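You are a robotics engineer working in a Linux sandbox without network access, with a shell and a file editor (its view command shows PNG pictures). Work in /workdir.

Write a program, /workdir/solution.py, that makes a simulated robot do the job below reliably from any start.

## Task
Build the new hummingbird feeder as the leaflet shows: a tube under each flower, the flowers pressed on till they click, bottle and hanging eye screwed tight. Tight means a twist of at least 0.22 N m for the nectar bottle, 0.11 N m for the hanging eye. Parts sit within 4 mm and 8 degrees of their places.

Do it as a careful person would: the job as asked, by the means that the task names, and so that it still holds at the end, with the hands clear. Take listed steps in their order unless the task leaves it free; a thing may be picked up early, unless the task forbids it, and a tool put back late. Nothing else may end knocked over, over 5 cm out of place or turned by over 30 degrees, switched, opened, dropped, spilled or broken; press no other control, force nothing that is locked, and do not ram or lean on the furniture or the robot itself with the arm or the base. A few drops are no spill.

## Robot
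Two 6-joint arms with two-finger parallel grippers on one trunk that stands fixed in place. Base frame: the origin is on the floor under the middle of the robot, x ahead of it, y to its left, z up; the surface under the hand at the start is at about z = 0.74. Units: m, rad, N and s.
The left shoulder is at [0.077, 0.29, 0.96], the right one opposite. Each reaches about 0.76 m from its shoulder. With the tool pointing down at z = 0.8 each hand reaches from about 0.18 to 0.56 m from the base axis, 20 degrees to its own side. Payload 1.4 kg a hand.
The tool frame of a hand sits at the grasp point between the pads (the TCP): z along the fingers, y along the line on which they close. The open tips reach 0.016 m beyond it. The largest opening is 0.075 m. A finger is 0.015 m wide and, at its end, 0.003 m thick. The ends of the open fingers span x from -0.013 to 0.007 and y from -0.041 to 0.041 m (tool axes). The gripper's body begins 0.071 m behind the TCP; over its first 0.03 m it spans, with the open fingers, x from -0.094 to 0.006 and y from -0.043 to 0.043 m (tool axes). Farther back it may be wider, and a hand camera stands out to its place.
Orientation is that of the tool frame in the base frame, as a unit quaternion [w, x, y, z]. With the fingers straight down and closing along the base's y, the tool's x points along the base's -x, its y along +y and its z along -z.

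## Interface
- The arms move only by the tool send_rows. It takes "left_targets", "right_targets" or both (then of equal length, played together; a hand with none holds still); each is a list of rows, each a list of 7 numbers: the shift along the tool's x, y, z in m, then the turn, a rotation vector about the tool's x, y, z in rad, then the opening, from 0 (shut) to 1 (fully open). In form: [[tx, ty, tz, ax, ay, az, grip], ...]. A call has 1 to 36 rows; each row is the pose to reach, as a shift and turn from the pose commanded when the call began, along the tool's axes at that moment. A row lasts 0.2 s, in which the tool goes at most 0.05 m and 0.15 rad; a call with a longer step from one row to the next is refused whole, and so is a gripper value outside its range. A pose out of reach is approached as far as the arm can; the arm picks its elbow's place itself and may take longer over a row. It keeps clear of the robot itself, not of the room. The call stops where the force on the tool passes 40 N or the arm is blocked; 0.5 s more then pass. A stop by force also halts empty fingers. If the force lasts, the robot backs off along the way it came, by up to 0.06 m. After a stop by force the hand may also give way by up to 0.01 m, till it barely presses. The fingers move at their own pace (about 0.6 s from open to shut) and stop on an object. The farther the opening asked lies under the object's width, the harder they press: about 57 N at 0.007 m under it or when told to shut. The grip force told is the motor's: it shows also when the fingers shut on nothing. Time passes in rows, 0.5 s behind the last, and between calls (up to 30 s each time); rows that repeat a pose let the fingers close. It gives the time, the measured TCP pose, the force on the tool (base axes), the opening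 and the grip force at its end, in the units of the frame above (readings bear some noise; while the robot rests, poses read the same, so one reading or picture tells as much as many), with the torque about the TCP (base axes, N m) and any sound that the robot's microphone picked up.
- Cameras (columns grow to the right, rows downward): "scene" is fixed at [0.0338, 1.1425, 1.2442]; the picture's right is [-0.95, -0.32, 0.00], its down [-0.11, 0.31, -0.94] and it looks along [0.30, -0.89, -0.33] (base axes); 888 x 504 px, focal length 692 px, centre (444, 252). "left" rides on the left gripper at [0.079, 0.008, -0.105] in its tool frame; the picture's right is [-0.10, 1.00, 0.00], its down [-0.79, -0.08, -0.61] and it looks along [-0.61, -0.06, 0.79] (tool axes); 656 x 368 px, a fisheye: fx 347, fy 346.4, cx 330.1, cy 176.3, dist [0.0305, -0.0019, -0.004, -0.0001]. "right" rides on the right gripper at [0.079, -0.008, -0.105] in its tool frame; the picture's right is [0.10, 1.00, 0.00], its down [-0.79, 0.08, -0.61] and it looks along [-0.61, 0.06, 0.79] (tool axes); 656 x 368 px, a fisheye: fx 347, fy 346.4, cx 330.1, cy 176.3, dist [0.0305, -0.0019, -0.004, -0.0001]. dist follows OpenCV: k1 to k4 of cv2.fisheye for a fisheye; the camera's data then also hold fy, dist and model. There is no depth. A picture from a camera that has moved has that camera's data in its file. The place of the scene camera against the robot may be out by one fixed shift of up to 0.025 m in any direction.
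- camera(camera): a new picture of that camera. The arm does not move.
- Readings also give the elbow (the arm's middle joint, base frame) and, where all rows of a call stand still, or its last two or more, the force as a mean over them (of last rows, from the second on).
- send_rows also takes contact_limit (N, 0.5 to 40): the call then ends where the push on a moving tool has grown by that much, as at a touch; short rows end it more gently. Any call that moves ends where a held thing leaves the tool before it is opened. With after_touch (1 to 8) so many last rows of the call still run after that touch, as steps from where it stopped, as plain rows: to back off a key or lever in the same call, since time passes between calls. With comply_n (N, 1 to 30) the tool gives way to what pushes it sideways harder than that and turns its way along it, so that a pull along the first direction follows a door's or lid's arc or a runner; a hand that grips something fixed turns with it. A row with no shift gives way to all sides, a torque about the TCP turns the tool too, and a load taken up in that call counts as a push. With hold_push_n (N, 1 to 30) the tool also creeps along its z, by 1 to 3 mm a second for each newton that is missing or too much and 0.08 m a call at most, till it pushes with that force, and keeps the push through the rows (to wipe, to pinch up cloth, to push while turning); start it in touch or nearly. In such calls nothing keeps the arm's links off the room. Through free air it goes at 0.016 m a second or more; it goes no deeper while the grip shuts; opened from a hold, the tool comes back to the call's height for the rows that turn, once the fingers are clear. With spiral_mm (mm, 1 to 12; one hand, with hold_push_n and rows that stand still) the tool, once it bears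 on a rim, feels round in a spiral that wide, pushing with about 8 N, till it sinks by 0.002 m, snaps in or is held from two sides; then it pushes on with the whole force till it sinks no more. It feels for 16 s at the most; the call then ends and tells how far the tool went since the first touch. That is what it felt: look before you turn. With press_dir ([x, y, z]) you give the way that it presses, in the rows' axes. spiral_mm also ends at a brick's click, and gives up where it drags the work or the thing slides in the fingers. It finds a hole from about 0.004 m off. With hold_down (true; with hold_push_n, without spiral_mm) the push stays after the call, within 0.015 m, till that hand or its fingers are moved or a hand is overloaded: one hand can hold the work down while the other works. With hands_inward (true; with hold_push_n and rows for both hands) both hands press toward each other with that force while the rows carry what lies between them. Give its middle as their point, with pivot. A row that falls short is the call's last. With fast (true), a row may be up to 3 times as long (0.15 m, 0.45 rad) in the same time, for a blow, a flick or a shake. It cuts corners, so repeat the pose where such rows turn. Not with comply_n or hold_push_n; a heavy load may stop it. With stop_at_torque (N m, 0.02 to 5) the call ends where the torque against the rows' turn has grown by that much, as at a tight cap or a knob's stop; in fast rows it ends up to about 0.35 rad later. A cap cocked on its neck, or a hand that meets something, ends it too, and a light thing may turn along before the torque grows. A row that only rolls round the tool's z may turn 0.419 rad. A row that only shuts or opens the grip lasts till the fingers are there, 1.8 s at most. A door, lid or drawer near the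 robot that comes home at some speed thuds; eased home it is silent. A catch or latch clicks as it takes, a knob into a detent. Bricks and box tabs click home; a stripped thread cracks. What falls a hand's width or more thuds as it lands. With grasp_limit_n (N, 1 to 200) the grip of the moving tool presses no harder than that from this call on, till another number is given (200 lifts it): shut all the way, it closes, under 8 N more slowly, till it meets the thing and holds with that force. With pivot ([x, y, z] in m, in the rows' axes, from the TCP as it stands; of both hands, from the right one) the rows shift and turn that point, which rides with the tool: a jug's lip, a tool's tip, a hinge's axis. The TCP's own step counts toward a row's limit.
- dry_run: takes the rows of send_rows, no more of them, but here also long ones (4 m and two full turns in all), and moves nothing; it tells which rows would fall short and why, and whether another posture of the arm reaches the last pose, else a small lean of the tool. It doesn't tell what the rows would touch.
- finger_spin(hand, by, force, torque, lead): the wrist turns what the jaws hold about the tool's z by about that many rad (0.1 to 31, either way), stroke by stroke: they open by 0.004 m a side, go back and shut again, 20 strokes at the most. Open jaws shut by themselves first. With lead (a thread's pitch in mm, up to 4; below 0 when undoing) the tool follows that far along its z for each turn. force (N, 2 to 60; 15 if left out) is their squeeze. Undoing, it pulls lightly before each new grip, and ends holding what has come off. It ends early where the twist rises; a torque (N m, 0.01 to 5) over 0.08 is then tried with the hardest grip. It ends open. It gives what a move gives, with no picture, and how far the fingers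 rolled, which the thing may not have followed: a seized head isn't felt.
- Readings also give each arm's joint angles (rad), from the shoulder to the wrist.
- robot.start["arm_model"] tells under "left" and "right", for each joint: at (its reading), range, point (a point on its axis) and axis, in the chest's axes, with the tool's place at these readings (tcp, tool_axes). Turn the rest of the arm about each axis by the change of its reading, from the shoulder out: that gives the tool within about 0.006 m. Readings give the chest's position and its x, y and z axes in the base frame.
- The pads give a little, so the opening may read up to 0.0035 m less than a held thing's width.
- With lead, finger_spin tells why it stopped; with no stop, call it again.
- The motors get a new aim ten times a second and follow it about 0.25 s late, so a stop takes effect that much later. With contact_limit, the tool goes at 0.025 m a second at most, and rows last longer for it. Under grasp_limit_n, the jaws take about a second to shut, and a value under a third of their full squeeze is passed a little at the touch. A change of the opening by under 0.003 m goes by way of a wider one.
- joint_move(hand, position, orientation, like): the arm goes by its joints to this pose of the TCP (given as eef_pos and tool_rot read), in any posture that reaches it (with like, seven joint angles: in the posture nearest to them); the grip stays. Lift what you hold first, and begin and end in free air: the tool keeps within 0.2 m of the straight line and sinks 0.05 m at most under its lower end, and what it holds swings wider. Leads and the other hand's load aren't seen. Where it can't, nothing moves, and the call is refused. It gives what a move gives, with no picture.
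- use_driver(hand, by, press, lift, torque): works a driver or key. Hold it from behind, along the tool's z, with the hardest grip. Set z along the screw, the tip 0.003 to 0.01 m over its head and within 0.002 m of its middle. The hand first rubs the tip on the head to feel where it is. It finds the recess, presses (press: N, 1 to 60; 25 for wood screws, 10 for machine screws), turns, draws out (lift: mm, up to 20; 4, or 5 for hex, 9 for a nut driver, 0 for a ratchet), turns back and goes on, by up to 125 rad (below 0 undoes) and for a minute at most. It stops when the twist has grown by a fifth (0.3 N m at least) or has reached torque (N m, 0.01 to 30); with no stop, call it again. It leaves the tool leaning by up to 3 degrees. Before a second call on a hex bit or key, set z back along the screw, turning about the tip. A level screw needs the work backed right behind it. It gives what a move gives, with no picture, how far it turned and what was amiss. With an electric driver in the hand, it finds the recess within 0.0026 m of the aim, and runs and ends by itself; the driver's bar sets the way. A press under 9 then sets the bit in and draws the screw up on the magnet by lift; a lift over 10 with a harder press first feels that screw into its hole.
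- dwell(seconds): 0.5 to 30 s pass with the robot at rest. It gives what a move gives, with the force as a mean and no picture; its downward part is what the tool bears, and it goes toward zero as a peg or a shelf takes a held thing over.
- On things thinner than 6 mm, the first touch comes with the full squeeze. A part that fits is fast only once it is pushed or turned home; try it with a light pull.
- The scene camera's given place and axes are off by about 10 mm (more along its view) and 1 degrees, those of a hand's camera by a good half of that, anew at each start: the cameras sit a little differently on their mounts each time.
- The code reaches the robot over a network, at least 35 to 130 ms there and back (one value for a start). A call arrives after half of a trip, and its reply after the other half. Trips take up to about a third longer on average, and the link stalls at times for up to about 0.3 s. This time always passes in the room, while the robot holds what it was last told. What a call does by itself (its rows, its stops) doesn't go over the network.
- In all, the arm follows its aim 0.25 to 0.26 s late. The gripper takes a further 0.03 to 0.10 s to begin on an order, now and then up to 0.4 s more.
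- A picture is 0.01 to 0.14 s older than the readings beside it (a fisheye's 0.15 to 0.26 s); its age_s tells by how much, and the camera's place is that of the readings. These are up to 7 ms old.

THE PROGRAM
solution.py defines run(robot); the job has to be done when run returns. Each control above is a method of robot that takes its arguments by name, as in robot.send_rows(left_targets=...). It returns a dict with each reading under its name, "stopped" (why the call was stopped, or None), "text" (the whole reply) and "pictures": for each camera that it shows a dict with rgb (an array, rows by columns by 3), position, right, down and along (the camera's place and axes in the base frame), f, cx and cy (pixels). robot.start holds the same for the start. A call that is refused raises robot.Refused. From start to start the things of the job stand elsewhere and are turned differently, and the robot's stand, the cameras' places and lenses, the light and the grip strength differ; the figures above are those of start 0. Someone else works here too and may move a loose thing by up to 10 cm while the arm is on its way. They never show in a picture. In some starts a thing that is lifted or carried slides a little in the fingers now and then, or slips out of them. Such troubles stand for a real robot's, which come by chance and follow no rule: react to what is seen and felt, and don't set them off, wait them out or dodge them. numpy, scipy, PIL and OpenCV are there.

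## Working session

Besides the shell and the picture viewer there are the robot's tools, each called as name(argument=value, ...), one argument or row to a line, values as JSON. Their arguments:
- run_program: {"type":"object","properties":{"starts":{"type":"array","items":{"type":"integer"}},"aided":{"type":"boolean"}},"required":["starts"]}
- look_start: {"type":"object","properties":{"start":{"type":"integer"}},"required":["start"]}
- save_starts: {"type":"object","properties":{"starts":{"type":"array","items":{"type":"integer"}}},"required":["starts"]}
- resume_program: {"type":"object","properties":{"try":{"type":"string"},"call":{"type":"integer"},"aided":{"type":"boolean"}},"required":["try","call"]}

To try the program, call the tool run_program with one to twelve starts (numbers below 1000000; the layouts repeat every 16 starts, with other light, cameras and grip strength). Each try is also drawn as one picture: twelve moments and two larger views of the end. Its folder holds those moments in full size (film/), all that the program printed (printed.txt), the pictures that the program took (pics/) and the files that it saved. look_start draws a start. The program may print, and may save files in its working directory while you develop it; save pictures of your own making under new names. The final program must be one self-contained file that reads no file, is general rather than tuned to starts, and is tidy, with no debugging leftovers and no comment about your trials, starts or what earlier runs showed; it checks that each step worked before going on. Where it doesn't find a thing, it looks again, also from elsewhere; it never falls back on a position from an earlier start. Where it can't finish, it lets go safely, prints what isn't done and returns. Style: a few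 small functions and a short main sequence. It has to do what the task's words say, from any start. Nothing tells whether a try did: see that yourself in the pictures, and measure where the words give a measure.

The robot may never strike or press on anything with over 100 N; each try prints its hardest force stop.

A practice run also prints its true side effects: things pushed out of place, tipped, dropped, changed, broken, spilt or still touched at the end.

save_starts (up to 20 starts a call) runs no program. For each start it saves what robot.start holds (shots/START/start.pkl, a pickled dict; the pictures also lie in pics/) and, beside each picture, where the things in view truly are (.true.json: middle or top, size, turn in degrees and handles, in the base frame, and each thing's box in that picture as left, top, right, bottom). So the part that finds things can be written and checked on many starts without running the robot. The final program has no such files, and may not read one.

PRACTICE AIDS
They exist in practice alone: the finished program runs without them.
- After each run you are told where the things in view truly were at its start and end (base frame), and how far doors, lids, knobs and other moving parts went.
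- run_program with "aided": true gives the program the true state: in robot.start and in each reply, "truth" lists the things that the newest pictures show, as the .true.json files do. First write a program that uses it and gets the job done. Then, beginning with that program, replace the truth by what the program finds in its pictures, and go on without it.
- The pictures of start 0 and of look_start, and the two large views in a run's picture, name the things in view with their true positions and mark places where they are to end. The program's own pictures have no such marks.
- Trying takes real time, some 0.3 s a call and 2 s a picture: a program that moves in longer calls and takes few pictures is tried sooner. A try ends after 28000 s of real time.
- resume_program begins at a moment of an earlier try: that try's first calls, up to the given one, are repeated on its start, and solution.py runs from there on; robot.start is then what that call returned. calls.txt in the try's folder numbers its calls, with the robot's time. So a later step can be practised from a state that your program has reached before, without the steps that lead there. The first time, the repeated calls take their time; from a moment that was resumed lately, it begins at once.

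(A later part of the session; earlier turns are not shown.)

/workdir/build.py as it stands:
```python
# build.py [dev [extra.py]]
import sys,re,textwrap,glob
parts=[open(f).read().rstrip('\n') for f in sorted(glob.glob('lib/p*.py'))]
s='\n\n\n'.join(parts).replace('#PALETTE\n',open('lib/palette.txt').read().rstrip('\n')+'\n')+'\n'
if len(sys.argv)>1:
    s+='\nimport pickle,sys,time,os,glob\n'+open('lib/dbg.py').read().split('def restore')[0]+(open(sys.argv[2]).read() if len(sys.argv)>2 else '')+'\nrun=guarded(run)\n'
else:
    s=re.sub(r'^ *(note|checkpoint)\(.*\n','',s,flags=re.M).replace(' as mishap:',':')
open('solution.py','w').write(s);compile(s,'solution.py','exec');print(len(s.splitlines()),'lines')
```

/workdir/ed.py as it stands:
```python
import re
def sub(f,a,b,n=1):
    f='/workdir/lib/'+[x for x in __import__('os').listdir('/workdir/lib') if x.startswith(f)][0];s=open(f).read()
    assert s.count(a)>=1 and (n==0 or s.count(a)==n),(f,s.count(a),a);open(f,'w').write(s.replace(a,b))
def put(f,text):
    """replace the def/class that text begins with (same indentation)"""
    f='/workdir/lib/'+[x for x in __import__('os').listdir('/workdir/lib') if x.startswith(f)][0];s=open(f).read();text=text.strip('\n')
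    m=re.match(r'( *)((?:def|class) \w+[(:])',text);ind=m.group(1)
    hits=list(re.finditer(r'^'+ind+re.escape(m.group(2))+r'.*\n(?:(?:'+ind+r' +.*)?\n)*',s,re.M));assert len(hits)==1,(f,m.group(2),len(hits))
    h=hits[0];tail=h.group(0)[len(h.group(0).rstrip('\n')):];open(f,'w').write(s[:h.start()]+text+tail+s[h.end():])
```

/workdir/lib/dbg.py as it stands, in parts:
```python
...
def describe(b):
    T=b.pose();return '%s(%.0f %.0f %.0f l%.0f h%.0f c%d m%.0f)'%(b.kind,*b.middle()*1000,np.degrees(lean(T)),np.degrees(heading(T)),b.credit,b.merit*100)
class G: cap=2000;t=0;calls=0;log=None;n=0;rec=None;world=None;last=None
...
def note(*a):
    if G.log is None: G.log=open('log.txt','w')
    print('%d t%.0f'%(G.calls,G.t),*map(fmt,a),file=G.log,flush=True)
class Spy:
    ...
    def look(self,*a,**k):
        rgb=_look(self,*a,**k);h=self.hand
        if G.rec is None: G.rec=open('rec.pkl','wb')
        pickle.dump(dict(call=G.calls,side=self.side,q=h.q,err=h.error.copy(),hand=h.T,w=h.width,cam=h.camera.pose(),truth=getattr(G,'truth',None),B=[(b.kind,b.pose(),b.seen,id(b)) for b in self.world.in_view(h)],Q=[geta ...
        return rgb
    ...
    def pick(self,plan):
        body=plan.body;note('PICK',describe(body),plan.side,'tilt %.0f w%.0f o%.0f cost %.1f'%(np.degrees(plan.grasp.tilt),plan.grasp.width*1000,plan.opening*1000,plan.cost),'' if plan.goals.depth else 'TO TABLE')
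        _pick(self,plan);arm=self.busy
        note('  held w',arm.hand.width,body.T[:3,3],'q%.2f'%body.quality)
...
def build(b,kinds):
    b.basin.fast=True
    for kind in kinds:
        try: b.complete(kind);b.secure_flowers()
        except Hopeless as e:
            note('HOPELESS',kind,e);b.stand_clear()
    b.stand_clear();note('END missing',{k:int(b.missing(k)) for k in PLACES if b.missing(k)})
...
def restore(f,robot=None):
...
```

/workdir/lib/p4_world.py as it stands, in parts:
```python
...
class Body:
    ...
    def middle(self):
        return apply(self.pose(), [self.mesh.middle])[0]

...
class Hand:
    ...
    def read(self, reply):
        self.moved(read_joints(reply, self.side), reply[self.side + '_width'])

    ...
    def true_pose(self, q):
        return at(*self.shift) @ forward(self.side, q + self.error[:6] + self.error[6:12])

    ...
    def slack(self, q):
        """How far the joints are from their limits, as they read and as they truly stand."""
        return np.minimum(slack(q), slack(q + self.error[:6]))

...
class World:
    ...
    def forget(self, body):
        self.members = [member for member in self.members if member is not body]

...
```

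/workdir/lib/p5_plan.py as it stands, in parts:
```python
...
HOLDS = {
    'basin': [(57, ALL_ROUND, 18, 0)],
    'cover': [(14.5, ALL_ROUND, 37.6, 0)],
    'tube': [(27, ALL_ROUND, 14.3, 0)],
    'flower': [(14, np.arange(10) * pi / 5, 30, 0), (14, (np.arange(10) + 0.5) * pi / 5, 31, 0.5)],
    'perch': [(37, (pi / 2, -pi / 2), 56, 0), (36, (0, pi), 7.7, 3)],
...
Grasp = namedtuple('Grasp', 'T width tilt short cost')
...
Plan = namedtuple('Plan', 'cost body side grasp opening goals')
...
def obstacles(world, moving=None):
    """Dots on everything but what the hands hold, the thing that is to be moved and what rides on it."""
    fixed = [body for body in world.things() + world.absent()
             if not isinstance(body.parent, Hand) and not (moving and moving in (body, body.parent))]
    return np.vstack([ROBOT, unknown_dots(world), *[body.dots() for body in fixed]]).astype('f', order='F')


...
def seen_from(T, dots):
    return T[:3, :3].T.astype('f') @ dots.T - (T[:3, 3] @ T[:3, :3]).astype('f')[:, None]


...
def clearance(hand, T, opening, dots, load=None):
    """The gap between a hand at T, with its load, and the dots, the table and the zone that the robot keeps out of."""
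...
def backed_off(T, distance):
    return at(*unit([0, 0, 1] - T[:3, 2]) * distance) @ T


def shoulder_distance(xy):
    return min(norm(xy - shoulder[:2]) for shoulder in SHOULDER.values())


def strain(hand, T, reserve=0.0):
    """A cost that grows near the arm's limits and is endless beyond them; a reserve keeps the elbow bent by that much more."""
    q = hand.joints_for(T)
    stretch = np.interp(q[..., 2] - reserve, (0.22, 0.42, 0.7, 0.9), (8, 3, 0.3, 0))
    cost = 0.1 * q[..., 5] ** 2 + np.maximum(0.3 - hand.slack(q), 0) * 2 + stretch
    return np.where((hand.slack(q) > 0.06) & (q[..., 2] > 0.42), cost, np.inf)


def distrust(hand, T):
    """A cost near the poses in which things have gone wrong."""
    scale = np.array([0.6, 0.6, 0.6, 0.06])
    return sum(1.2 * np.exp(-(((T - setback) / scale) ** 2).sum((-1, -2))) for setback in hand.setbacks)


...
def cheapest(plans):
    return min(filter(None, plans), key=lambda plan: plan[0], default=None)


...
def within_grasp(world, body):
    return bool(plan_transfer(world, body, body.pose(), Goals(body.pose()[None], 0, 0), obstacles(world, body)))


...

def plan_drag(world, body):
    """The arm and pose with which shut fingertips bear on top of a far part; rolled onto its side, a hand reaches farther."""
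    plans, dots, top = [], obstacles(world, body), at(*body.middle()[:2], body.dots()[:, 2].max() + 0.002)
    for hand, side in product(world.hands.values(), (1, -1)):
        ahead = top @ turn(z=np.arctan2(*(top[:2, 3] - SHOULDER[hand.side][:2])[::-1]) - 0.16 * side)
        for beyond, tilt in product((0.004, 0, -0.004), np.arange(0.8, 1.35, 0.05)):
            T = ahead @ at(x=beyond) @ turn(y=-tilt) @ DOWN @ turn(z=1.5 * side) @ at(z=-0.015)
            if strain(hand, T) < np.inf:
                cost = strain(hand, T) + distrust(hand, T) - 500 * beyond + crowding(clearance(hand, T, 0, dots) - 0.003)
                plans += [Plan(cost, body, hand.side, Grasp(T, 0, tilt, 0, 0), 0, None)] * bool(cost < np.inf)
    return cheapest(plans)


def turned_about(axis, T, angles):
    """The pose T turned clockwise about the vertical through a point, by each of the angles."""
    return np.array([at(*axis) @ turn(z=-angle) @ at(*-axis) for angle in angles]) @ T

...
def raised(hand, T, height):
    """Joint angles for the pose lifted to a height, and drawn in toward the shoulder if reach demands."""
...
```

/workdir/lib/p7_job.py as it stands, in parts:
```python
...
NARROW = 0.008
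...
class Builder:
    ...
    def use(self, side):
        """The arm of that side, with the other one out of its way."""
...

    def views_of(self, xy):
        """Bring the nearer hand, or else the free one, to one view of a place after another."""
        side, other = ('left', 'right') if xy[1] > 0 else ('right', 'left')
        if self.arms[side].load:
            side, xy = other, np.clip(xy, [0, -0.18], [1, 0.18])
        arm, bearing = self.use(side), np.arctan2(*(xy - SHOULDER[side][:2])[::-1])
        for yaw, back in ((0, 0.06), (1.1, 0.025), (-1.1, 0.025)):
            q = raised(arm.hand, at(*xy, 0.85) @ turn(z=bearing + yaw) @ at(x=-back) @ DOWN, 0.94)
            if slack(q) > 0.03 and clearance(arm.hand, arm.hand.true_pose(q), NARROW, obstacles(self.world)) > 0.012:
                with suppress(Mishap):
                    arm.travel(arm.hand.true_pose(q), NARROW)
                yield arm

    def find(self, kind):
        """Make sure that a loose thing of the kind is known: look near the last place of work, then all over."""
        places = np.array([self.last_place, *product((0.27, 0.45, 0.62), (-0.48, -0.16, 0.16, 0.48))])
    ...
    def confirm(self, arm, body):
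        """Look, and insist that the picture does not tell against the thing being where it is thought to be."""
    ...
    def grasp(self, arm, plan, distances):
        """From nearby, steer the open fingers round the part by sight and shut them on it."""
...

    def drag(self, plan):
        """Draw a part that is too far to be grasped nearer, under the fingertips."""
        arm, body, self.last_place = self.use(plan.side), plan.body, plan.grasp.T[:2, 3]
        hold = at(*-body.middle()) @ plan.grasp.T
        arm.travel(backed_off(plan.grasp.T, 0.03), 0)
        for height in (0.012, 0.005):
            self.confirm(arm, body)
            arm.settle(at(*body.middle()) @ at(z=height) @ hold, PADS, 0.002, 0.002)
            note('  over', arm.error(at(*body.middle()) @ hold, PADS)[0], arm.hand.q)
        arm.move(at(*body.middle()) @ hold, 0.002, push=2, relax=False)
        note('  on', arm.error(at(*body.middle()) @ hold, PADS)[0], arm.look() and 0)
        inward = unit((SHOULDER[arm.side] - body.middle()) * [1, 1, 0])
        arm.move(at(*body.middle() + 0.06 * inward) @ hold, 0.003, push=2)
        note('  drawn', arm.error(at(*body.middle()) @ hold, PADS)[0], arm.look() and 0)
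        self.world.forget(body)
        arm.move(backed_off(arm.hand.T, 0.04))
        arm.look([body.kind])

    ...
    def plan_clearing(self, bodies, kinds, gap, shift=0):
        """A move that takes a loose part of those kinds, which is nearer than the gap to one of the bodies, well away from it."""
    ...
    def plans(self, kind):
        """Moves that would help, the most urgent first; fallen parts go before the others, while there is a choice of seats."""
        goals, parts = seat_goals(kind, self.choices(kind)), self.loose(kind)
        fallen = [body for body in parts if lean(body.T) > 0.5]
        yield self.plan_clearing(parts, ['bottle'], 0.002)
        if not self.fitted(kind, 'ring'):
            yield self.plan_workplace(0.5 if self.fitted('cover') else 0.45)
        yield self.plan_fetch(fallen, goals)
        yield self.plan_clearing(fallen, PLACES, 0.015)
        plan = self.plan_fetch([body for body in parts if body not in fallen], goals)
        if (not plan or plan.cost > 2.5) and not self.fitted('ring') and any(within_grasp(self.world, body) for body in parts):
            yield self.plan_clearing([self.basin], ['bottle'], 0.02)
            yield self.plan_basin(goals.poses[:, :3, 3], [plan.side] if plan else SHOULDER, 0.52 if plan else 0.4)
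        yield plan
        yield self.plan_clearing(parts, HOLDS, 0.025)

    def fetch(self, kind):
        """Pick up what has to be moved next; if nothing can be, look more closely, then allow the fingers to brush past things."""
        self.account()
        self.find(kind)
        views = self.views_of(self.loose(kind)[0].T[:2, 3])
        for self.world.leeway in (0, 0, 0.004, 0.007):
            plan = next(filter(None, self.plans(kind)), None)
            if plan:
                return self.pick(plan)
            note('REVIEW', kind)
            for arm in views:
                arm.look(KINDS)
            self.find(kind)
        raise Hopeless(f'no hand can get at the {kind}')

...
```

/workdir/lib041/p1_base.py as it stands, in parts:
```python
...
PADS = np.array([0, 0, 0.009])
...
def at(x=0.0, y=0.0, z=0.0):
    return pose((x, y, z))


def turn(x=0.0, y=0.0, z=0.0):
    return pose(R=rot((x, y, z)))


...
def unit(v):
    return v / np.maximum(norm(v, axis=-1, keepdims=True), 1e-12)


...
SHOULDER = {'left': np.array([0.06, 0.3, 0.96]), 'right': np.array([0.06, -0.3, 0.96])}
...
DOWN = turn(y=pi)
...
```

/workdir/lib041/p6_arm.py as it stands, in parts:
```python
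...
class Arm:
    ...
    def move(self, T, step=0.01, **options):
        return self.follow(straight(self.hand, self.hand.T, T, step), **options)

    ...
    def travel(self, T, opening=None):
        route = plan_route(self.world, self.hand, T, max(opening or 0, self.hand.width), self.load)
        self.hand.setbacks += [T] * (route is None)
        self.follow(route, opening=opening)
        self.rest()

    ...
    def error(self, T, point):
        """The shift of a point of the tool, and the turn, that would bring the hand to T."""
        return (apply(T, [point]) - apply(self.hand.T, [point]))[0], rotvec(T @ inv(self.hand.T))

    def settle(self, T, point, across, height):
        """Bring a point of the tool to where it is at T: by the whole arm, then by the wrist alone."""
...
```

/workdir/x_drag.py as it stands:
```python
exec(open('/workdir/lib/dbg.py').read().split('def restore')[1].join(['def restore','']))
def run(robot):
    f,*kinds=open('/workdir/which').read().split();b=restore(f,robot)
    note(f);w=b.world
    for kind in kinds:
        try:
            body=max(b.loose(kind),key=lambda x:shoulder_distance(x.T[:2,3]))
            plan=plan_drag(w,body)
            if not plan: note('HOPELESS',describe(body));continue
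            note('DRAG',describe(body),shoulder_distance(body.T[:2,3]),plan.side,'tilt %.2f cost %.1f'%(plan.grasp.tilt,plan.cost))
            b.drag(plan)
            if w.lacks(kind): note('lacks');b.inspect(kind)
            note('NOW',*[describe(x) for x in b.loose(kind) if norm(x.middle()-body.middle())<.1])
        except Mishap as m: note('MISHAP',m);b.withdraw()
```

```bash
cd /workdir && cat > e6.py <<'EOF'
from ed import *
put('p5','''
def plan_drag(world, body):
    """The arm and pose with which shut fingers lie on a far part, as far over it as can be; on its side, a hand reaches farther."""
    plans, dots = [], obstacles(world, body)
    for hand, side in product(world.hands.values(), (1, -1)):
        ahead = at(*body.middle()) @ turn(z=bearing(hand.side, body.middle()) - 0.16 * side)
        x, y, z = seen_from(ahead, body.dots())
        x, z = x[abs(y) < 0.006], z[abs(y) < 0.006]
        for beyond, tilt in product(np.linspace(-0.004, x.max() + 0.008, 8), np.arange(0.7, 1.35, 0.05)):
            height = (z - (beyond - x) / np.tan(tilt + 0.17))[x < beyond + 0.002].max(initial=0) + 0.002
            T = ahead @ at(beyond, 0, height) @ turn(y=-tilt) @ DOWN @ turn(z=1.5 * side) @ at(z=-0.015)
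            if strain(hand, T) < np.inf and clearance(hand, T, 0, dots) > 0.006:
                cost = strain(hand, T) + distrust(hand, T) + 3 * tilt - 1000 * beyond
                plans.append(Plan(cost, body, hand.side, Grasp(T, 0, tilt, -beyond, 0), 0, None))
    return cheapest(plans)
''')
sub('p5','''def strain(hand, T, reserve=0.0):''','''def bearing(side, point):
    return np.arctan2(*(point[:2] - SHOULDER[side][:2])[::-1])


def strain(hand, T, reserve=0.0):''')
sub('p7','''        arm, bearing = self.use(side), np.arctan2(*(xy - SHOULDER[side][:2])[::-1])
''','''        arm = self.use(side)
''')
sub('p7','turn(z=bearing + yaw)','turn(z=bearing(side, xy) + yaw)')
sub('p7','arm.travel(backed_off(plan.grasp.T, 0.03), 0)','arm.travel(at(z=0.025) @ plan.grasp.T, 0)')
sub('p7','0.002, push=2, relax=False','0.002, push=1, relax=False')
sub('p7','0.06 * inward) @ hold, 0.003, push=2','0.04 * inward) @ hold, 0.003, push=1')
EOF
python e6.py; sed -i "s/'tilt %.2f cost %.1f'%(plan.grasp.tilt,plan.cost)/'tilt %.2f cost %.1f'%(plan.grasp.tilt,plan.cost),plan.grasp.short/" x_drag.py; echo '041_start180/state*survey* flower moat flower moat ring tube tube' > which; python build.py dev x_drag.py
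```

```text
2216 lines
```

resume_program(
  try="041_start180",
  call=30,
)

```text
start 180: the program ran to its end; ended at 239 s after 109 calls; force stops 0; side effects: none; picture: runs/043_start180/film.png
truly, at the start (base frame, m): feeder basin middle [0.493, -0.132, 0.773], turned -82.0 degrees; feeder cover middle [0.573, 0.111, 0.751], turned 106.0 degrees; feed tube middle [0.718, 0.262, 0.756], turned -76.0 degrees; feeder perch middle [0.426, -0.351, 0.765], turned -95.0 degrees; feed tube middle [0.714, 0.122, 0.756], turned 144.0 degrees; feeder perch middle [0.422, -0.396, 0.765], turned -95.0 degrees; feed tube middle [0.351, 0.166, 0.756], turned 141.0 degrees; feeder perch middle [0.418, -0.442, 0.765], turned -95.0 degrees; feed tube middle [0.653, -0.045, 0.756], turned -177.0 degrees; feeder perch middle [0.414, -0.488, 0.765], turned -95.0 degrees; feed tube middle [0.339, -0.134, 0.756], turned 2.0 degrees; feeder perch middle [0.409, -0.534, 0.765], turned -95.0 degrees; seal ring middle [0.702, 0.351, 0.743], turned -156.0 degrees; ant moat middle [0.768, 0.203, 0.753], turned -172.0 degrees; feeder flower middle [0.701, -0.281, 0.75], turned 141.0 degrees; feeder flower middle [0.755, -0.449, 0.75], turned 103.0 degrees
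truly, at the end (base frame, m): feeder basin middle [0.493, -0.132, 0.773], turned -82.0 degrees; feeder cover middle [0.573, 0.111, 0.751], turned 106.0 degrees; feed tube middle [0.67, 0.259, 0.746], turned -88.0 degrees; feeder perch middle [0.426, -0.351, 0.765], turned -95.0 degrees; feed tube middle [0.672, 0.132, 0.746], turned 98.0 degrees; feeder perch middle [0.422, -0.396, 0.765], turned -95.0 degrees; feed tube middle [0.351, 0.166, 0.756], turned 141.0 degrees; feeder perch middle [0.418, -0.442, 0.765], turned -95.0 degrees; feed tube middle [0.653, -0.045, 0.756], turned -177.0 degrees; feeder perch middle [0.414, -0.488, 0.765], turned -95.0 degrees; feed tube middle [0.339, -0.134, 0.756], turned 2.0 degrees; feeder perch middle [0.409, -0.534, 0.765], turned -95.0 degrees; seal ring middle [0.677, 0.347, 0.743], turned -153.0 degrees; ant moat middle [0.754, 0.204, 0.753], turned -175.0 degrees; feeder flower middle [0.701, -0.281, 0.75], turned 141.0 degrees; feeder flower middle [0.698, -0.44, 0.75], turned 106.0 degrees
```

```bash
cd /workdir; d=$(ls -d runs/043*); echo $d; grep -v over $d/log.txt | cut -c1-150
```

```text
runs/043_start180
30 t0 041_start180/state*survey*
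30 t0 DRAG flower(756 -451 749 l0 h86 c2 m96) 712.3 right tilt 1.00 cost -20.0 -23.5
40 t72   on [-2.1 -0.7 1.2] 0
42 t76   drawn [34.8 -7.9 -4.0] 0
44 t78 NOW flower(724 -446 749 l0 h86 c1 m87)
44 t78 DRAG moat(771 202 753 l0 h-0 c2 m91) 717.4 left tilt 0.95 cost -30.6 -33.8
57 t102   on [-0.4 -0.1 0.2] 0
59 t106   drawn [33.7 -5.1 -6.2] 0
61 t108 lacks
67 t121 NOW moat(768 202 753 l0 h1 c1 m83)
67 t121 DRAG flower(725 -447 749 l0 h86 c2 m87) 680.7 right tilt 0.85 cost -20.7 -23.5
79 t142   on [-0.0 1.2 0.5] 0
81 t146   drawn [33.5 -6.1 -5.2] 0
83 t148 NOW flower(699 -442 749 l0 h88 c1 m90)
83 t148 DRAG moat(768 202 753 l0 h1 c1 m83) 715.1 left tilt 0.95 cost -30.5 -33.8
96 t172   on [-0.6 0.2 1.6] 0
98 t177   drawn [36.1 -4.3 -4.6] 0
100 t179 NOW moat(759 203 753 l0 h-13 c1 m63)
100 t179 DRAG ring(710 349 743 l0 h0 c2 m96) 651.4 left tilt 0.70 cost -23.5 -25.9
111 t199   on [2.5 -0.5 4.9] 0
113 t203   drawn [35.6 1.6 -2.3] 0
115 t206 NOW ring(681 346 743 l0 h1 c1 m62)
115 t206 DRAG tube(719 120 756 l0 h0 c2 m96) 683.2 left tilt 0.70 cost -12.7 -15.1
123 t216   on [-0.9 0.4 2.0] 0
125 t220   drawn [33.5 -7.7 -4.3] 0
127 t222 NOW tube(677 131 745 l88 h157 c1 m93)
127 t222 DRAG tube(723 260 756 l1 h2 c2 m95) 664.7 left tilt 0.70 cost -12.6 -15.0
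135 t232   on [-2.1 0.7 1.3] 0
137 t236   drawn [34.3 -1.8 -5.0] 0
139 t239 NOW tube(675 258 745 l86 h178 c1 m90)
139 t239 cpu 6
```

```bash
cd /workdir && cat > e7.py <<'EOF'
from ed import *
sub('p7','0.002, push=1, relax=False','0.002, push=2, relax=False')
sub('p7','0.04 * inward) @ hold, 0.003, push=1','0.04 * inward) @ hold, 0.003, push=2')
sub('p5','np.linspace(-0.004, x.max() + 0.008, 8)','np.linspace(min(x.min() + 0.01, 0), min(x.max() + 0.01, G.most), 12)')
EOF
python e7.py; sed -i "s/    for kind in kinds:/    for kind in kinds:\n        kind,G.most=kind.split(':')[0],float((kind+':99').split(':')[1])*MM/" x_drag.py; echo '041_start180/state*survey* moat:-12 moat:14 moat flower:16 flower' > which; python build.py dev x_drag.py
```

```text
2217 lines
```

resume_program(
  try="041_start180",
  call=30,
)

```text
start 180: the program ran to its end; ended at 221 s after 91 calls; force stops 0; side effects: none; picture: runs/044_start180/film.png
truly, at the start (base frame, m): feeder basin middle [0.493, -0.132, 0.773], turned -82.0 degrees; feeder cover middle [0.573, 0.111, 0.751], turned 106.0 degrees; feed tube middle [0.718, 0.262, 0.756], turned -76.0 degrees; feeder perch middle [0.426, -0.351, 0.765], turned -95.0 degrees; feed tube middle [0.714, 0.122, 0.756], turned 144.0 degrees; feeder perch middle [0.422, -0.396, 0.765], turned -95.0 degrees; feed tube middle [0.351, 0.166, 0.756], turned 141.0 degrees; feeder perch middle [0.418, -0.442, 0.765], turned -95.0 degrees; feed tube middle [0.653, -0.045, 0.756], turned -177.0 degrees; feeder perch middle [0.414, -0.488, 0.765], turned -95.0 degrees; feed tube middle [0.339, -0.134, 0.756], turned 2.0 degrees; feeder perch middle [0.409, -0.534, 0.765], turned -95.0 degrees; seal ring middle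 [0.702, 0.351, 0.743], turned -156.0 degrees; ant moat middle [0.768, 0.203, 0.753], turned -172.0 degrees; feeder flower middle [0.701, -0.281, 0.75], turned 141.0 degrees; feeder flower middle [0.755, -0.449, 0.75], turned 103.0 degrees
truly, at the end (base frame, m): feeder basin middle [0.493, -0.132, 0.773], turned -82.0 degrees; feeder cover middle [0.573, 0.111, 0.751], turned 106.0 degrees; feed tube middle [0.718, 0.262, 0.756], turned -76.0 degrees; feeder perch middle [0.426, -0.351, 0.765], turned -95.0 degrees; feed tube middle [0.714, 0.122, 0.756], turned 144.0 degrees; feeder perch middle [0.422, -0.396, 0.765], turned -95.0 degrees; feed tube middle [0.351, 0.166, 0.756], turned 141.0 degrees; feeder perch middle [0.418, -0.442, 0.765], turned -95.0 degrees; feed tube middle [0.653, -0.045, 0.756], turned -177.0 degrees; feeder perch middle [0.414, -0.488, 0.765], turned -95.0 degrees; feed tube middle [0.339, -0.134, 0.756], turned 2.0 degrees; feeder perch middle [0.409, -0.534, 0.765], turned -95.0 degrees; seal ring middle [0.702, 0.351, 0.743], turned -156.0 degrees; ant moat middle [0.688, 0.21, 0.763], turned -113.0 degrees; feeder flower middle [0.701, -0.281, 0.75], turned 141.0 degrees; feeder flower middle [0.737, -0.443, 0.753], turned 89.0 degrees
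```

```bash
cd /workdir; d=$(ls -d runs/044*); echo $d; grep -v over $d/log.txt | cut -c1-150
```

```text
runs/044_start180
30 t0 041_start180/state*survey*
30 t0 DRAG moat(771 202 753 l0 h-0 c2 m91) 717.5 left tilt 0.70 cost 14.4 12.0
44 t84   on [-0.3 1.1 0.8] 0
46 t88   drawn [40.2 -5.7 4.7] 0
48 t91 lacks
55 t104 NOW moat(728 205 765 l79 h-173 c1 m71)
55 t104 DRAG moat(728 205 765 l79 h-173 c1 m71) 687.0 left tilt 0.70 cost -11.7 -14.0
66 t123   on [0.6 0.6 2.5] 0
68 t127   drawn [33.5 -4.0 -7.3] 0
70 t129 NOW moat(720 206 765 l81 h-173 c1 m65)
70 t129 DRAG moat(720 206 765 l81 h-173 c1 m65) 678.8 left tilt 0.70 cost -26.8 -29.2
80 t144   on [-1.4 -1.2 2.2] 0
82 t148   drawn [33.8 -4.6 -5.8] 0
84 t150 lacks
90 t162 NOW moat(692 208 765 l80 h-172 c1 m66)
90 t162 DRAG flower(756 -453 749 l0 h86 c2 m96) 712.2 right tilt 0.95 cost -12.7 -16.0
105 t188   on [1.3 -0.1 0.8] 0
107 t192   drawn [45.9 -8.5 9.2] 0
109 t195 lacks
115 t208 NOW flower(737 -444 754 l70 h-113 c1 m84)
115 t208 DRAG flower(737 -444 754 l70 h-113 c1 m84) 700.1 right tilt 0.90 cost -21.1 -24.1
119 t217 MISHAP the flower does not show where it was
121 t221 cpu 7
```

```bash
cd /workdir && cat > e8.py <<'EOF'
from ed import *
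sub('p5','np.linspace(min(x.min() + 0.01, 0), min(x.max() + 0.01, G.most), 12)','np.linspace(min(x.min() + 0.01, 0), x.max() + 0.01, 12)')
put('p7','''
    def drag(self, plan):
        """Draw a part that is too far to be grasped nearer, under the shut fingers, and look for it anew."""
        arm, body, self.last_place = self.use(plan.side), plan.body, plan.body.T[:2, 3]
        hold, inward = at(*-body.middle()) @ plan.grasp.T, unit((SHOULDER[plan.side] - body.middle()) * [1, 1, 0])
        arm.travel(at(z=0.025) @ plan.grasp.T, 0)
        for height in (0.012, 0.005):
            self.confirm(arm, body)
            arm.settle(at(*body.middle()) @ at(z=height) @ hold, PADS, 0.002, 0.002)
        arm.move(at(*body.middle()) @ hold, 0.002, push=1.2, relax=False)
        arm.move(at(*body.middle() + 0.045 * inward) @ hold, 0.003, push=1.2)
        note('  drawn', describe(body), plan.grasp.short, plan.grasp.tilt, arm.error(at(*body.middle()) @ hold, PADS)[0])
        self.world.forget(body)
        arm.move(backed_off(arm.hand.T, 0.04))
        arm.look([body.kind])
''')
put('p7','''
    def views_of(self, xy):
        """Bring the nearer hand, or else the free one, to one view of a place after another."""
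        side, other = ('left', 'right') if xy[1] > 0 else ('right', 'left')
        if self.arms[side].load:
            side, xy = other, np.clip(xy, [0, -0.18], [1, 0.18])
        arm, tilt = self.use(side), np.interp(norm(xy - SHOULDER[side][:2]), (0.5, 0.75), (0, 0.75))
        for yaw, back in ((0, 0.06), (1.1 - tilt, 0.025), (tilt - 1.1, 0.025)):
            ahead = at(*xy, 0.85) @ turn(z=bearing(side, xy) + yaw)
            q = raised(arm.hand, ahead @ at(x=-back - 0.23 * np.tan(tilt)) @ turn(y=-tilt) @ DOWN, 0.94)
            if slack(q) > 0.03 and clearance(arm.hand, arm.hand.true_pose(q), NARROW, obstacles(self.world)) > 0.012:
                with suppress(Mishap):
                    arm.travel(arm.hand.true_pose(q), NARROW)
                yield arm
''')
sub('p7','''        yield self.plan_clearing(parts, HOLDS, 0.025)
''','''        yield self.plan_clearing(parts, HOLDS, 0.025)
        far = [body for body in parts if shoulder_distance(body.T[:2, 3]) > 0.6 and not within_grasp(self.world, body)]
        yield cheapest(plan_drag(self.world, body) for body in far)
''')
sub('p7','return self.pick(plan)','return self.pick(plan) if plan.goals else self.drag(plan)')
EOF
python e8.py; cat > x_res.py <<'EOF'
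exec(open('/workdir/lib/dbg.py').read().split('def restore')[1].join(['def restore','']))
def run(robot):
    f,*kinds=open('/workdir/which').read().split();b=restore(f,robot)
    note(f);build(b,kinds)
EOF
ls runs/041_start180/state_04[2-4]* runs/041_start154/state_069*; echo '041_start180/state_0436* flower' > which; python build.py dev x_res.py
```

```text
runs/041_start154/state_0693_moat.pkl
runs/041_start180/state_0426_flower.pkl
runs/041_start180/state_0436_flower.pkl
2206 lines
```

resume_program(
  try="041_start180",
  call=436,
)

```text
start 180: the program ran to its end; ended at 2853 s after 1193 calls; force stops 0; side effects: none; picture: runs/045_start180/film.png
truly, at the start (base frame, m): feeder basin middle [0.493, -0.132, 0.773], turned -82.0 degrees; feeder cover middle [0.573, 0.111, 0.751], turned 106.0 degrees; feed tube middle [0.718, 0.262, 0.756], turned -76.0 degrees; feeder perch middle [0.426, -0.351, 0.765], turned -95.0 degrees; feed tube middle [0.714, 0.122, 0.756], turned 144.0 degrees; feeder perch middle [0.422, -0.396, 0.765], turned -95.0 degrees; feed tube middle [0.351, 0.166, 0.756], turned 141.0 degrees; feeder perch middle [0.418, -0.442, 0.765], turned -95.0 degrees; feed tube middle [0.653, -0.045, 0.756], turned -177.0 degrees; feeder perch middle [0.414, -0.488, 0.765], turned -95.0 degrees; feed tube middle [0.339, -0.134, 0.756], turned 2.0 degrees; feeder perch middle [0.409, -0.534, 0.765], turned -95.0 degrees; seal ring middle [0.702, 0.351, 0.743], turned -156.0 degrees; ant moat middle [0.768, 0.203, 0.753], turned -172.0 degrees; feeder flower middle [0.701, -0.281, 0.75], turned 141.0 degrees; feeder flower middle [0.755, -0.449, 0.75], turned 103.0 degrees
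truly, at the end (base frame, m): feeder basin middle [0.425, -0.115, 0.773], turned -46.0 degrees; feeder cover middle [0.417, -0.12, 0.779], turned 98.0 degrees; feed tube middle [0.413, -0.169, 0.767], turned 88.0 degrees; feeder perch middle [0.426, -0.351, 0.765], turned -95.0 degrees; feed tube middle [0.44, -0.084, 0.779], turned 143.0 degrees; feeder perch middle [0.422, -0.396, 0.765], turned -95.0 degrees; feed tube middle [0.464, -0.143, 0.767], turned -115.0 degrees; feeder perch middle [0.418, -0.442, 0.765], turned -95.0 degrees; feed tube middle [0.375, -0.075, 0.78], turned -160.0 degrees; feeder perch middle [0.414, -0.488, 0.765], turned -95.0 degrees; feed tube middle [0.371, -0.126, 0.767], turned 144.0 degrees; feeder perch middle [0.409, -0.534, 0.765], turned -95.0 degrees; seal ring middle [0.702, 0.351, 0.743], turned -156.0 degrees; ant moat middle [0.768, 0.203, 0.753], turned -172.0 degrees; feeder flower middle [0.4, -0.153, 0.786], turned 143.0 degrees; feeder flower middle [0.494, 0.112, 0.75], turned -173.0 degrees
```

```bash
cd /workdir; d=$(ls -d runs/045*); echo $d; grep -v -E "aimed|  down" $d/log.txt | cut -c1-150; echo '041_start154/state_0693* moat' > which
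```

```text
runs/045_start180
436 t0 041_start180/state_0436*
439 t745 MISHAP the flower does not show where it was
441 t750 PICK flower(738 -453 749 l0 h19 c1 m84) right tilt 49 w31 o50 cost 7.5 TO TABLE
454 t773   width 30.0
457 t777   nudged flower 830.5 710.6
457 t777   held w 30.0 [4.8 -0.1 27.5] q0.83
457 t777 SET [390.0 -270.0] lean 0 right tilt 44 r316 q3 2.76 q5 0.1 q6 0.1
466 t794   lies flower(386 -272 749 l0 h38 c2 m84)
466 t794 PICK flower(386 -272 749 l0 h38 c2 m84) right tilt 7 w30 o49 cost 0.0 
475 t808   width 28.7
477 t810   held w 28.7 [1.4 0.1 21.8] q0.86
477 t810 FIT [413.7 -68.6] right tilt 5 r422 q3 1.43 q5 0.0 q6 0.1
480 t816 MISHAP the basin does not show where it was
490 t836   relocated 436.5 [423.3 -121.6] 116
493 t843   relocated 441.6 [424.2 -121.9] -173
496 t852   relocated 411.3 [424.2 -122.2] -173
499 t862 FIT [404.2 -77.9] right tilt 6 r409 q3 1.56 q5 -0.1 q6 -0.7
513 t883 MISHAP the flower did not get over its seat
522 t902   relocated 446.3 [423.9 -121.9] -173
525 t909   relocated 494.9 [424.2 -122.0] -173
528 t917   relocated 416.4 [424.2 -122.3] -173
531 t927 FIT [407.8 -82.3] right tilt 5 r411 q3 1.59 q5 0.1 q6 1.3
552 t963   touched [0.7 1.8 3.3] [0.7 1.8]
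568 t987   touched [-3.0 0.7 6.7] [2.8 -1.4]
580 t1007   touched [-2.2 0.9 8.3] [2.3 -0.8]
584 t1012   touched [-0.9 1.9 8.2] [1.9 0.8]
593 t1026   touched [-0.1 0.4 8.4] [0.4 0.3]
602 t1040   touched [-2.6 1.0 10.3] [2.7 -0.9]
608 t1047   touched [-1.7 1.0 7.9] [1.9 -0.3]
612 t1052   touched [-1.5 0.6 7.9] [1.5 -0.5]
622 t1067   touched [0.9 0.2 8.2] [-0.5 0.7]
630 t1077   touched [-3.7 2.9 7.7] [4.7 -0.2]
631 t1079 MISHAP the flower did not go in
641 t1100   relocated 0 [423.6 -121.5] -173
645 t1107   relocated 494.3 [424.0 -121.9] -173
648 t1116   relocated 0 [424.0 -122.1] -173
651 t1125 SET [445.0 -275.0] lean 0 right tilt 4 r387 q3 1.66 q5 -0.0 q6 -0.2
660 t1138   lies flower(446 -274 749 l0 h36 c2 m88)
660 t1138 PICK flower(446 -274 749 l0 h36 c2 m88) right tilt 7 w30 o49 cost 0.3 
670 t1152   width 28.4
672 t1154   held w 28.4 [1.4 0.1 22.1] q0.85
672 t1154 FIT [408.1 -81.4] right tilt 6 r411 q3 1.64 q5 -0.1 q6 -1.5
690 t1181   touched [-0.4 -1.2 -0.4] [0.8 1.0]
700 t1196 MISHAP the basin does not show where it was
709 t1216   relocated 0 [423.6 -122.1] -173
712 t1222   relocated 466.3 [423.8 -122.4] -173
716 t1232   relocated 0 [423.9 -122.7] -173
719 t1241 FIT [412.1 -82.2] right tilt 5 r414 q3 1.62 q5 0.1 q6 1.8
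732 t1261   touched [-1.4 2.8 7.2] [3.1 -0.4]
738 t1269   touched [1.9 3.9 7.8] [3.0 3.0]
744 t1275   touched [0.8 0.6 7.8] [0.3 1.0]
750 t1283   touched [-0.6 1.9 8.0] [2.0 0.1]
758 t1292   touched [0.1 1.2 7.9] [1.1 0.5]
765 t1303   touched [-0.8 2.8 7.9] [2.9 0.1]
772 t1313   touched [0.6 2.3 8.0] [2.0 1.3]
779 t1323   touched [-1.4 2.2 8.3] [2.5 -0.6]
791 t1344   touched [-0.0 -1.3 8.5] [-1.3 -0.4]
802 t1361   touched [-1.4 3.9 8.3] [4.2 -0.0]
803 t1363 MISHAP the flower did not go in
813 t1385   relocated 485.1 [423.3 -122.2] -173
816 t1391   relocated 493.6 [423.6 -122.6] -173
820 t1402   relocated 397.5 [423.8 -122.9] -173
823 t1411 FIT [416.5 -82.6] right tilt 5 r419 q3 1.44 q5 -0.0 q6 -0.2
836 t1433   touched [-0.2 0.3 7.5] [-0.1 0.4]
842 t1441   touched [-0.4 -0.0 7.5] [0.3 0.2]
849 t1450   touched [-0.2 1.3 5.5] [-0.8 1.0]
857 t1461   touched [-1.8 -3.3 6.1] [3.7 -0.8]
866 t1473   touched [-0.5 -0.3 6.6] [0.6 0.2]
875 t1486   touched [-6.7 -4.4 5.4] [7.7 2.2]
888 t1505   touched [-1.9 -0.8 -2.1] [1.8 1.0]
901 t1521   touched [-1.3 -2.3 -1.9] [2.6 -0.5]
917 t1547   touched [-0.5 0.5 -2.3] [-0.1 0.7]
929 t1564   touched [-5.1 -4.6 -2.3] [6.8 0.9]
930 t1567 MISHAP the flower did not go in
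939 t1587   relocated 433.0 [422.8 -122.6] -172
942 t1593   relocated 0 [423.3 -123.0] -173
946 t1603   relocated 383.6 [423.5 -123.3] -173
949 t1612 SET [445.0 -275.0] lean 0 right tilt 5 r387 q3 1.67 q5 -0.0 q6 -0.2
958 t1626   lies flower(447 -273 749 l0 h36 c2 m88)
958 t1626 PICK flower(447 -273 749 l0 h36 c2 m88) right tilt -7 w30 o49 cost 1.1 
968 t1639   width 28.2
970 t1641   held w 28.2 [-3.0 0.0 23.1] q0.91
970 t1641 FIT [416.2 -81.0] right tilt -8 r418 q3 1.40 q5 0.1 q6 -1.1
987 t1670 MISHAP the basin does not show where it was
996 t1691   relocated 450.2 [422.7 -122.7] -173
999 t1697   relocated 448.5 [423.3 -122.9] -173
1003 t1708   relocated 389.3 [423.4 -123.2] -173
1006 t1717 FIT [416.6 -81.7] right tilt -8 r418 q3 1.65 q5 0.2 q6 -1.6
1024 t1749   touched [-4.0 -0.5 -5.7] [-2.4 3.2]
1036 t1768 MISHAP the basin does not show where it was
1045 t1788   relocated 463.6 [422.9 -122.3] -173
1048 t1794   relocated 437.0 [423.4 -122.7] -173
1051 t1803   relocated 0 [423.5 -122.9] -173
1054 t1812 FIT [416.6 -81.3] right tilt -9 r419 q3 1.15 q5 0.1 q6 -0.6
1068 t1831   touched [-2.4 0.6 -4.1] [0.1 2.5]
1080 t1848   touched [-2.8 -1.2 -4.3] [2.0 2.3]
1090 t1861   touched [-0.1 0.6 -4.0] [-0.5 0.3]
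1107 t1890   touched [-1.9 -1.5 -2.3] [2.0 1.4]
1118 t1906   touched [1.5 1.8 -1.7] [-2.2 -1.0]
1133 t1928   touched [-2.0 -2.9 -1.4] [3.3 1.1]
1141 t1940   touched [-0.1 -1.1 -1.3] [1.0 -0.2]
1157 t1966   touched [-1.1 -3.2 -1.2] [3.4 0.1]
1168 t1982   touched [-0.7 0.7 -1.6] [-0.5 0.9]
1181 t2003   touched [-3.5 -3.8 -3.8] [4.6 2.3]
1182 t2005 MISHAP the flower did not go in
1191 t2025   relocated 462.9 [422.7 -122.8] -172
1195 t2033   relocated 0 [423.1 -122.9] -173
1199 t2043   relocated 0 [423.3 -123.1] -173
1202 t2052 SET [445.0 -275.0] lean 0 right tilt -10 r387 q3 1.27 q5 0.0 q6 -0.1
1211 t2066   lies flower(446 -273 749 l0 h66 c2 m91)
1211 t2066 PICK flower(446 -273 749 l0 h66 c2 m91) right tilt 35 w30 o49 cost 1.4 
1220 t2079   width 28.4
1222 t2082   held w 28.4 [7.7 0.3 21.7] q0.83
1222 t2082 FIT [416.2 -81.1] right tilt 32 r414 q3 2.03 q5 -0.3 q6 -0.4
1237 t2104   nudged flower 695.7 559.1
1237 t2104 MISHAP the basin does not show where it was
1246 t2124   relocated 441.9 [422.5 -123.5] -173
1249 t2130   relocated 0 [422.9 -123.4] -173
1253 t2140   relocated 0 [423.0 -123.5] -173
1256 t2149 FIT [416.2 -81.9] right tilt 31 r416 q3 1.66 q5 0.6 q6 1.5
1270 t2171   touched [-5.3 -1.2 -4.3] [2.5 -4.6]
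1281 t2188 MISHAP the basin does not show where it was
1291 t2210   relocated 0 [422.0 -123.1] -173
1295 t2218   relocated 467.8 [422.7 -123.4] -173
1298 t2226   relocated 424.6 [422.8 -123.6] -173
1301 t2236 FIT [415.8 -82.1] right tilt 31 r415 q3 1.81 q5 0.5 q6 1.2
1321 t2268   touched [-1.5 0.6 -3.9] [1.3 -0.2]
1323 t2271 MISHAP the basin does not show where it was
1333 t2293   relocated 457.5 [422.5 -123.3] -173
1336 t2299   relocated 489.3 [422.8 -122.8] -173
1339 t2307   relocated 420.5 [422.8 -123.4] -173
1342 t2316 SET [445.0 -275.0] lean 0 right tilt 31 r382 q3 2.25 q5 -0.1 q6 -0.1
1351 t2331   lies flower(446 -276 749 l0 h66 c2 m91)
1351 t2331 PICK flower(446 -276 749 l0 h66 c2 m91) right tilt 28 w30 o49 cost 1.9 
1360 t2342   width 28.5
1362 t2344   held w 28.5 [5.3 0.1 21.1] q0.83
1362 t2344 FIT [415.4 -80.9] right tilt 26 r418 q3 1.52 q5 -0.4 q6 -1.7
1382 t2382 MISHAP the basin does not show where it was
1391 t2402   relocated 431.3 [422.8 -123.1] -173
1394 t2408   relocated 0 [423.0 -123.0] -173
1397 t2416   relocated 449.5 [422.9 -123.3] -173
1400 t2426 FIT [415.9 -81.7] right tilt 25 r418 q3 1.46 q5 0.4 q6 1.9
1416 t2450   touched [-2.3 -0.5 -4.7] [0.4 -2.3]
1428 t2468 MISHAP the basin does not show where it was
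1438 t2490   relocated 464.0 [422.3 -122.9] -172
1442 t2498   relocated 0 [422.8 -123.0] -173
1445 t2506   relocated 474.5 [422.8 -123.4] -173
1448 t2516 FIT [415.8 -81.9] right tilt 24 r414 q3 1.91 q5 -0.1 q6 -0.3
1463 t2538 MISHAP the basin does not show where it was
1472 t2559   relocated 464.8 [422.4 -122.9] -172
1475 t2565   relocated 472.3 [422.8 -123.3] -173
1478 t2574   relocated 412.6 [422.8 -123.4] -172
1481 t2583 SET [445.0 -275.0] lean 0 right tilt 24 r383 q3 2.12 q5 -0.0 q6 0.0
1490 t2597   lies flower(446 -274 749 l0 h96 c2 m91)
1490 t2597 PICK flower(446 -274 749 l0 h96 c2 m91) right tilt 28 w30 o49 cost 2.3 TO TABLE
1499 t2621   width 28.5
1501 t2624   held w 28.5 [7.0 0.2 20.9] q0.86
1501 t2624 SET [560.0 -40.0] lean 0 right tilt 26 r561 q3 1.00 q5 0.2 q6 0.4
1510 t2638   lies flower(561 -37 749 l0 h96 c2 m91)
1510 t2638 PICK flower(561 -37 749 l0 h96 c2 m91) left tilt 28 w30 o49 cost 0.6 
1527 t2665   width 28.3
1529 t2667   held w 28.3 [5.1 -0.1 20.6] q0.89
1529 t2667 FIT [416.4 -80.6] left tilt 26 r517 q3 1.48 q5 0.1 q6 0.2
1545 t2691   touched [0.8 -2.3 -8.1] [-2.2 -0.5]
1547 t2695 MISHAP the basin does not show where it was
1556 t2714   relocated 461.2 [423.2 -123.6] -173
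1559 t2720   relocated 0 [423.3 -123.3] -172
1562 t2728   relocated 376.5 [423.2 -123.3] -173
1566 t2737 FIT [416.2 -81.8] left tilt 25 r520 q3 1.26 q5 0.4 q6 0.9
1582 t2764 MISHAP the basin does not show where it was
1590 t2783   relocated 490.1 [423.1 -123.2] -172
1593 t2789   relocated 0 [423.2 -123.0] -172
1596 t2797   relocated 395.7 [423.1 -123.0] -173
1600 t2806 FIT [416.0 -81.5] left tilt 25 r518 q3 1.43 q5 -0.1 q6 -0.4
1618 t2833 MISHAP the basin does not show where it was
1618 t2833 HOPELESS flower the flower failed too often
1618 t2833 SET [495.0 110.0] lean 0 left tilt 25 r471 q3 1.81 q5 0.1 q6 0.1
1627 t2847   lies flower(497 108 749 l0 h96 c2 m91)
1629 t2853 END missing {'flower': 1, 'perch': 5, 'ring': 1, 'bottle': 1, 'moat': 1, 'eye': 1}
1629 t2853 cpu 148
```

resume_program(
  try="041_start154",
  call=693,
)

```text
start 154: the program ran to its end; ended at 1400 s after 179 calls; force stops 0; side effects: none; picture: runs/046_start154/film.png
truly, at the start (base frame, m): feeder basin middle [0.483, -0.15, 0.773], turned -91.0 degrees; feeder cover middle [0.595, 0.084, 0.751], turned -84.0 degrees; feed tube middle [0.435, 0.0, 0.756], turned 150.0 degrees; feeder perch middle [0.36, -0.313, 0.765], turned -87.0 degrees; feed tube middle [0.45, 0.146, 0.756], turned 67.0 degrees; feeder perch middle [0.363, -0.359, 0.765], turned -87.0 degrees; feed tube middle [0.325, -0.088, 0.756], turned 60.0 degrees; feeder perch middle [0.365, -0.405, 0.765], turned -87.0 degrees; feed tube middle [0.655, -0.123, 0.756], turned 14.0 degrees; feeder perch middle [0.367, -0.451, 0.765], turned -87.0 degrees; feed tube middle [0.638, 0.28, 0.756], turned 87.0 degrees; feeder perch middle [0.369, -0.497, 0.765], turned -87.0 degrees; seal ring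 middle [0.693, 0.355, 0.743], turned 40.0 degrees; ant moat middle [0.766, 0.159, 0.753], turned -43.0 degrees; feeder flower middle [0.297, -0.322, 0.75], turned -16.0 degrees; feeder flower middle [0.627, -0.209, 0.75], turned 167.0 degrees
truly, at the end (base frame, m): feeder basin middle [0.483, -0.149, 0.773], turned -92.0 degrees; feeder cover middle [0.478, -0.15, 0.779], turned -91.0 degrees; feeder perch middle [0.579, -0.152, 0.767], turned -2.0 degrees; feeder perch middle [0.504, -0.249, 0.767], turned -74.0 degrees; feeder perch middle [0.393, -0.086, 0.767], turned -38.0 degrees; feeder perch middle [0.389, -0.208, 0.767], turned 34.0 degrees; feeder perch middle [0.511, -0.052, 0.767], turned 70.0 degrees; seal ring middle [0.475, -0.148, 0.793], turned -8.0 degrees; ant moat middle [0.475, -0.149, 0.909], turned 118.0 degrees; feeder flower middle [0.525, -0.151, 0.783], turned 64.0 degrees; feeder flower middle [0.491, -0.103, 0.783], turned -153.0 degrees; feeder flower middle [0.433, -0.178, 0.783], turned 167.0 degrees; feeder flower middle [0.489, -0.198, 0.783], turned -170.0 degrees; feeder flower middle [0.435, -0.119, 0.783], turned 164.0 degrees; nectar bottle middle [0.476, -0.149, 0.864], turned 53.0 degrees; hanging eye middle [0.327, -0.199, 0.761], turned 55.0 degrees
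```

```bash
cd /workdir; d=$(ls -d runs/046*); echo $d; grep -v -E "aimed|  down" $d/log.txt | cut -c1-150
```

```text
runs/046_start154
693 t0 041_start154/state_0693*
704 t1114   drawn moat(831 216 753 l0 h6 c2 m83) 15.3 1250.0 [47.7 -4.7 11.6]
720 t1141   drawn moat(821 215 753 l0 h-3 c2 m65) -3.2 1300.0 [45.0 -5.8 2.1]
732 t1161   drawn moat(803 218 753 l0 h1 c2 m70) -21.8 1300.0 [43.6 -5.6 -2.1]
734 t1163 PICK moat(781 223 753 l0 h-4 c1 m73) left tilt 56 w52 o70 cost 7.8 TO TABLE
748 t1188   width 17.5
748 t1188 MISHAP the fingers missed the moat
750 t1192 PICK moat(782 222 753 l0 h-4 c2 m73) left tilt 56 w52 o70 cost 9.5 TO TABLE
753 t1198 MISHAP the moat does not show where it was
764 t1220   drawn moat(817 222 753 l0 h-14 c2 m73) -3.0 1300.0 [48.0 -4.4 7.7]
778 t1243   drawn moat(810 225 753 l0 h1 c2 m66) -12.5 1300.0 [46.2 -5.0 2.9]
792 t1266   drawn moat(787 227 753 l0 h-4 c2 m70) -35.7 1300.0 [43.5 -5.0 -2.0]
794 t1268 PICK moat(760 232 753 l0 h-7 c1 m69) left tilt 56 w52 o70 cost 5.5 TO TABLE
807 t1292 MISHAP the fingers did not get round the moat
808 t1294 PICK moat(761 231 753 l0 h-7 c2 m77) left tilt 56 w52 o70 cost 6.2 TO TABLE
825 t1322   width 51.1
827 t1325   held w 51.1 [17.7 0.3 23.6] q0.67
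827 t1325 SET [450.0 55.0] lean 0 left tilt 58 r455 q3 1.87 q5 0.9 q6 1.1
837 t1343   lies moat(451 57 753 l0 h-90 c2 m77)
837 t1343 PICK moat(451 57 753 l0 h-90 c2 m77) right tilt 21 w52 o70 cost 0.1 
852 t1368   width 49.2
854 t1370   held w 49.2 [7.1 0.2 27.6] q0.63
854 t1370 FIT [475.4 -150.9] right tilt 21 r438 q3 1.44 q5 0.0 q6 0.1
870 t1394   after [-0.1 0.5 0.2] 5.9 q0.71 True
872 t1400 END missing {'eye': 1}
872 t1400 cpu 22
```

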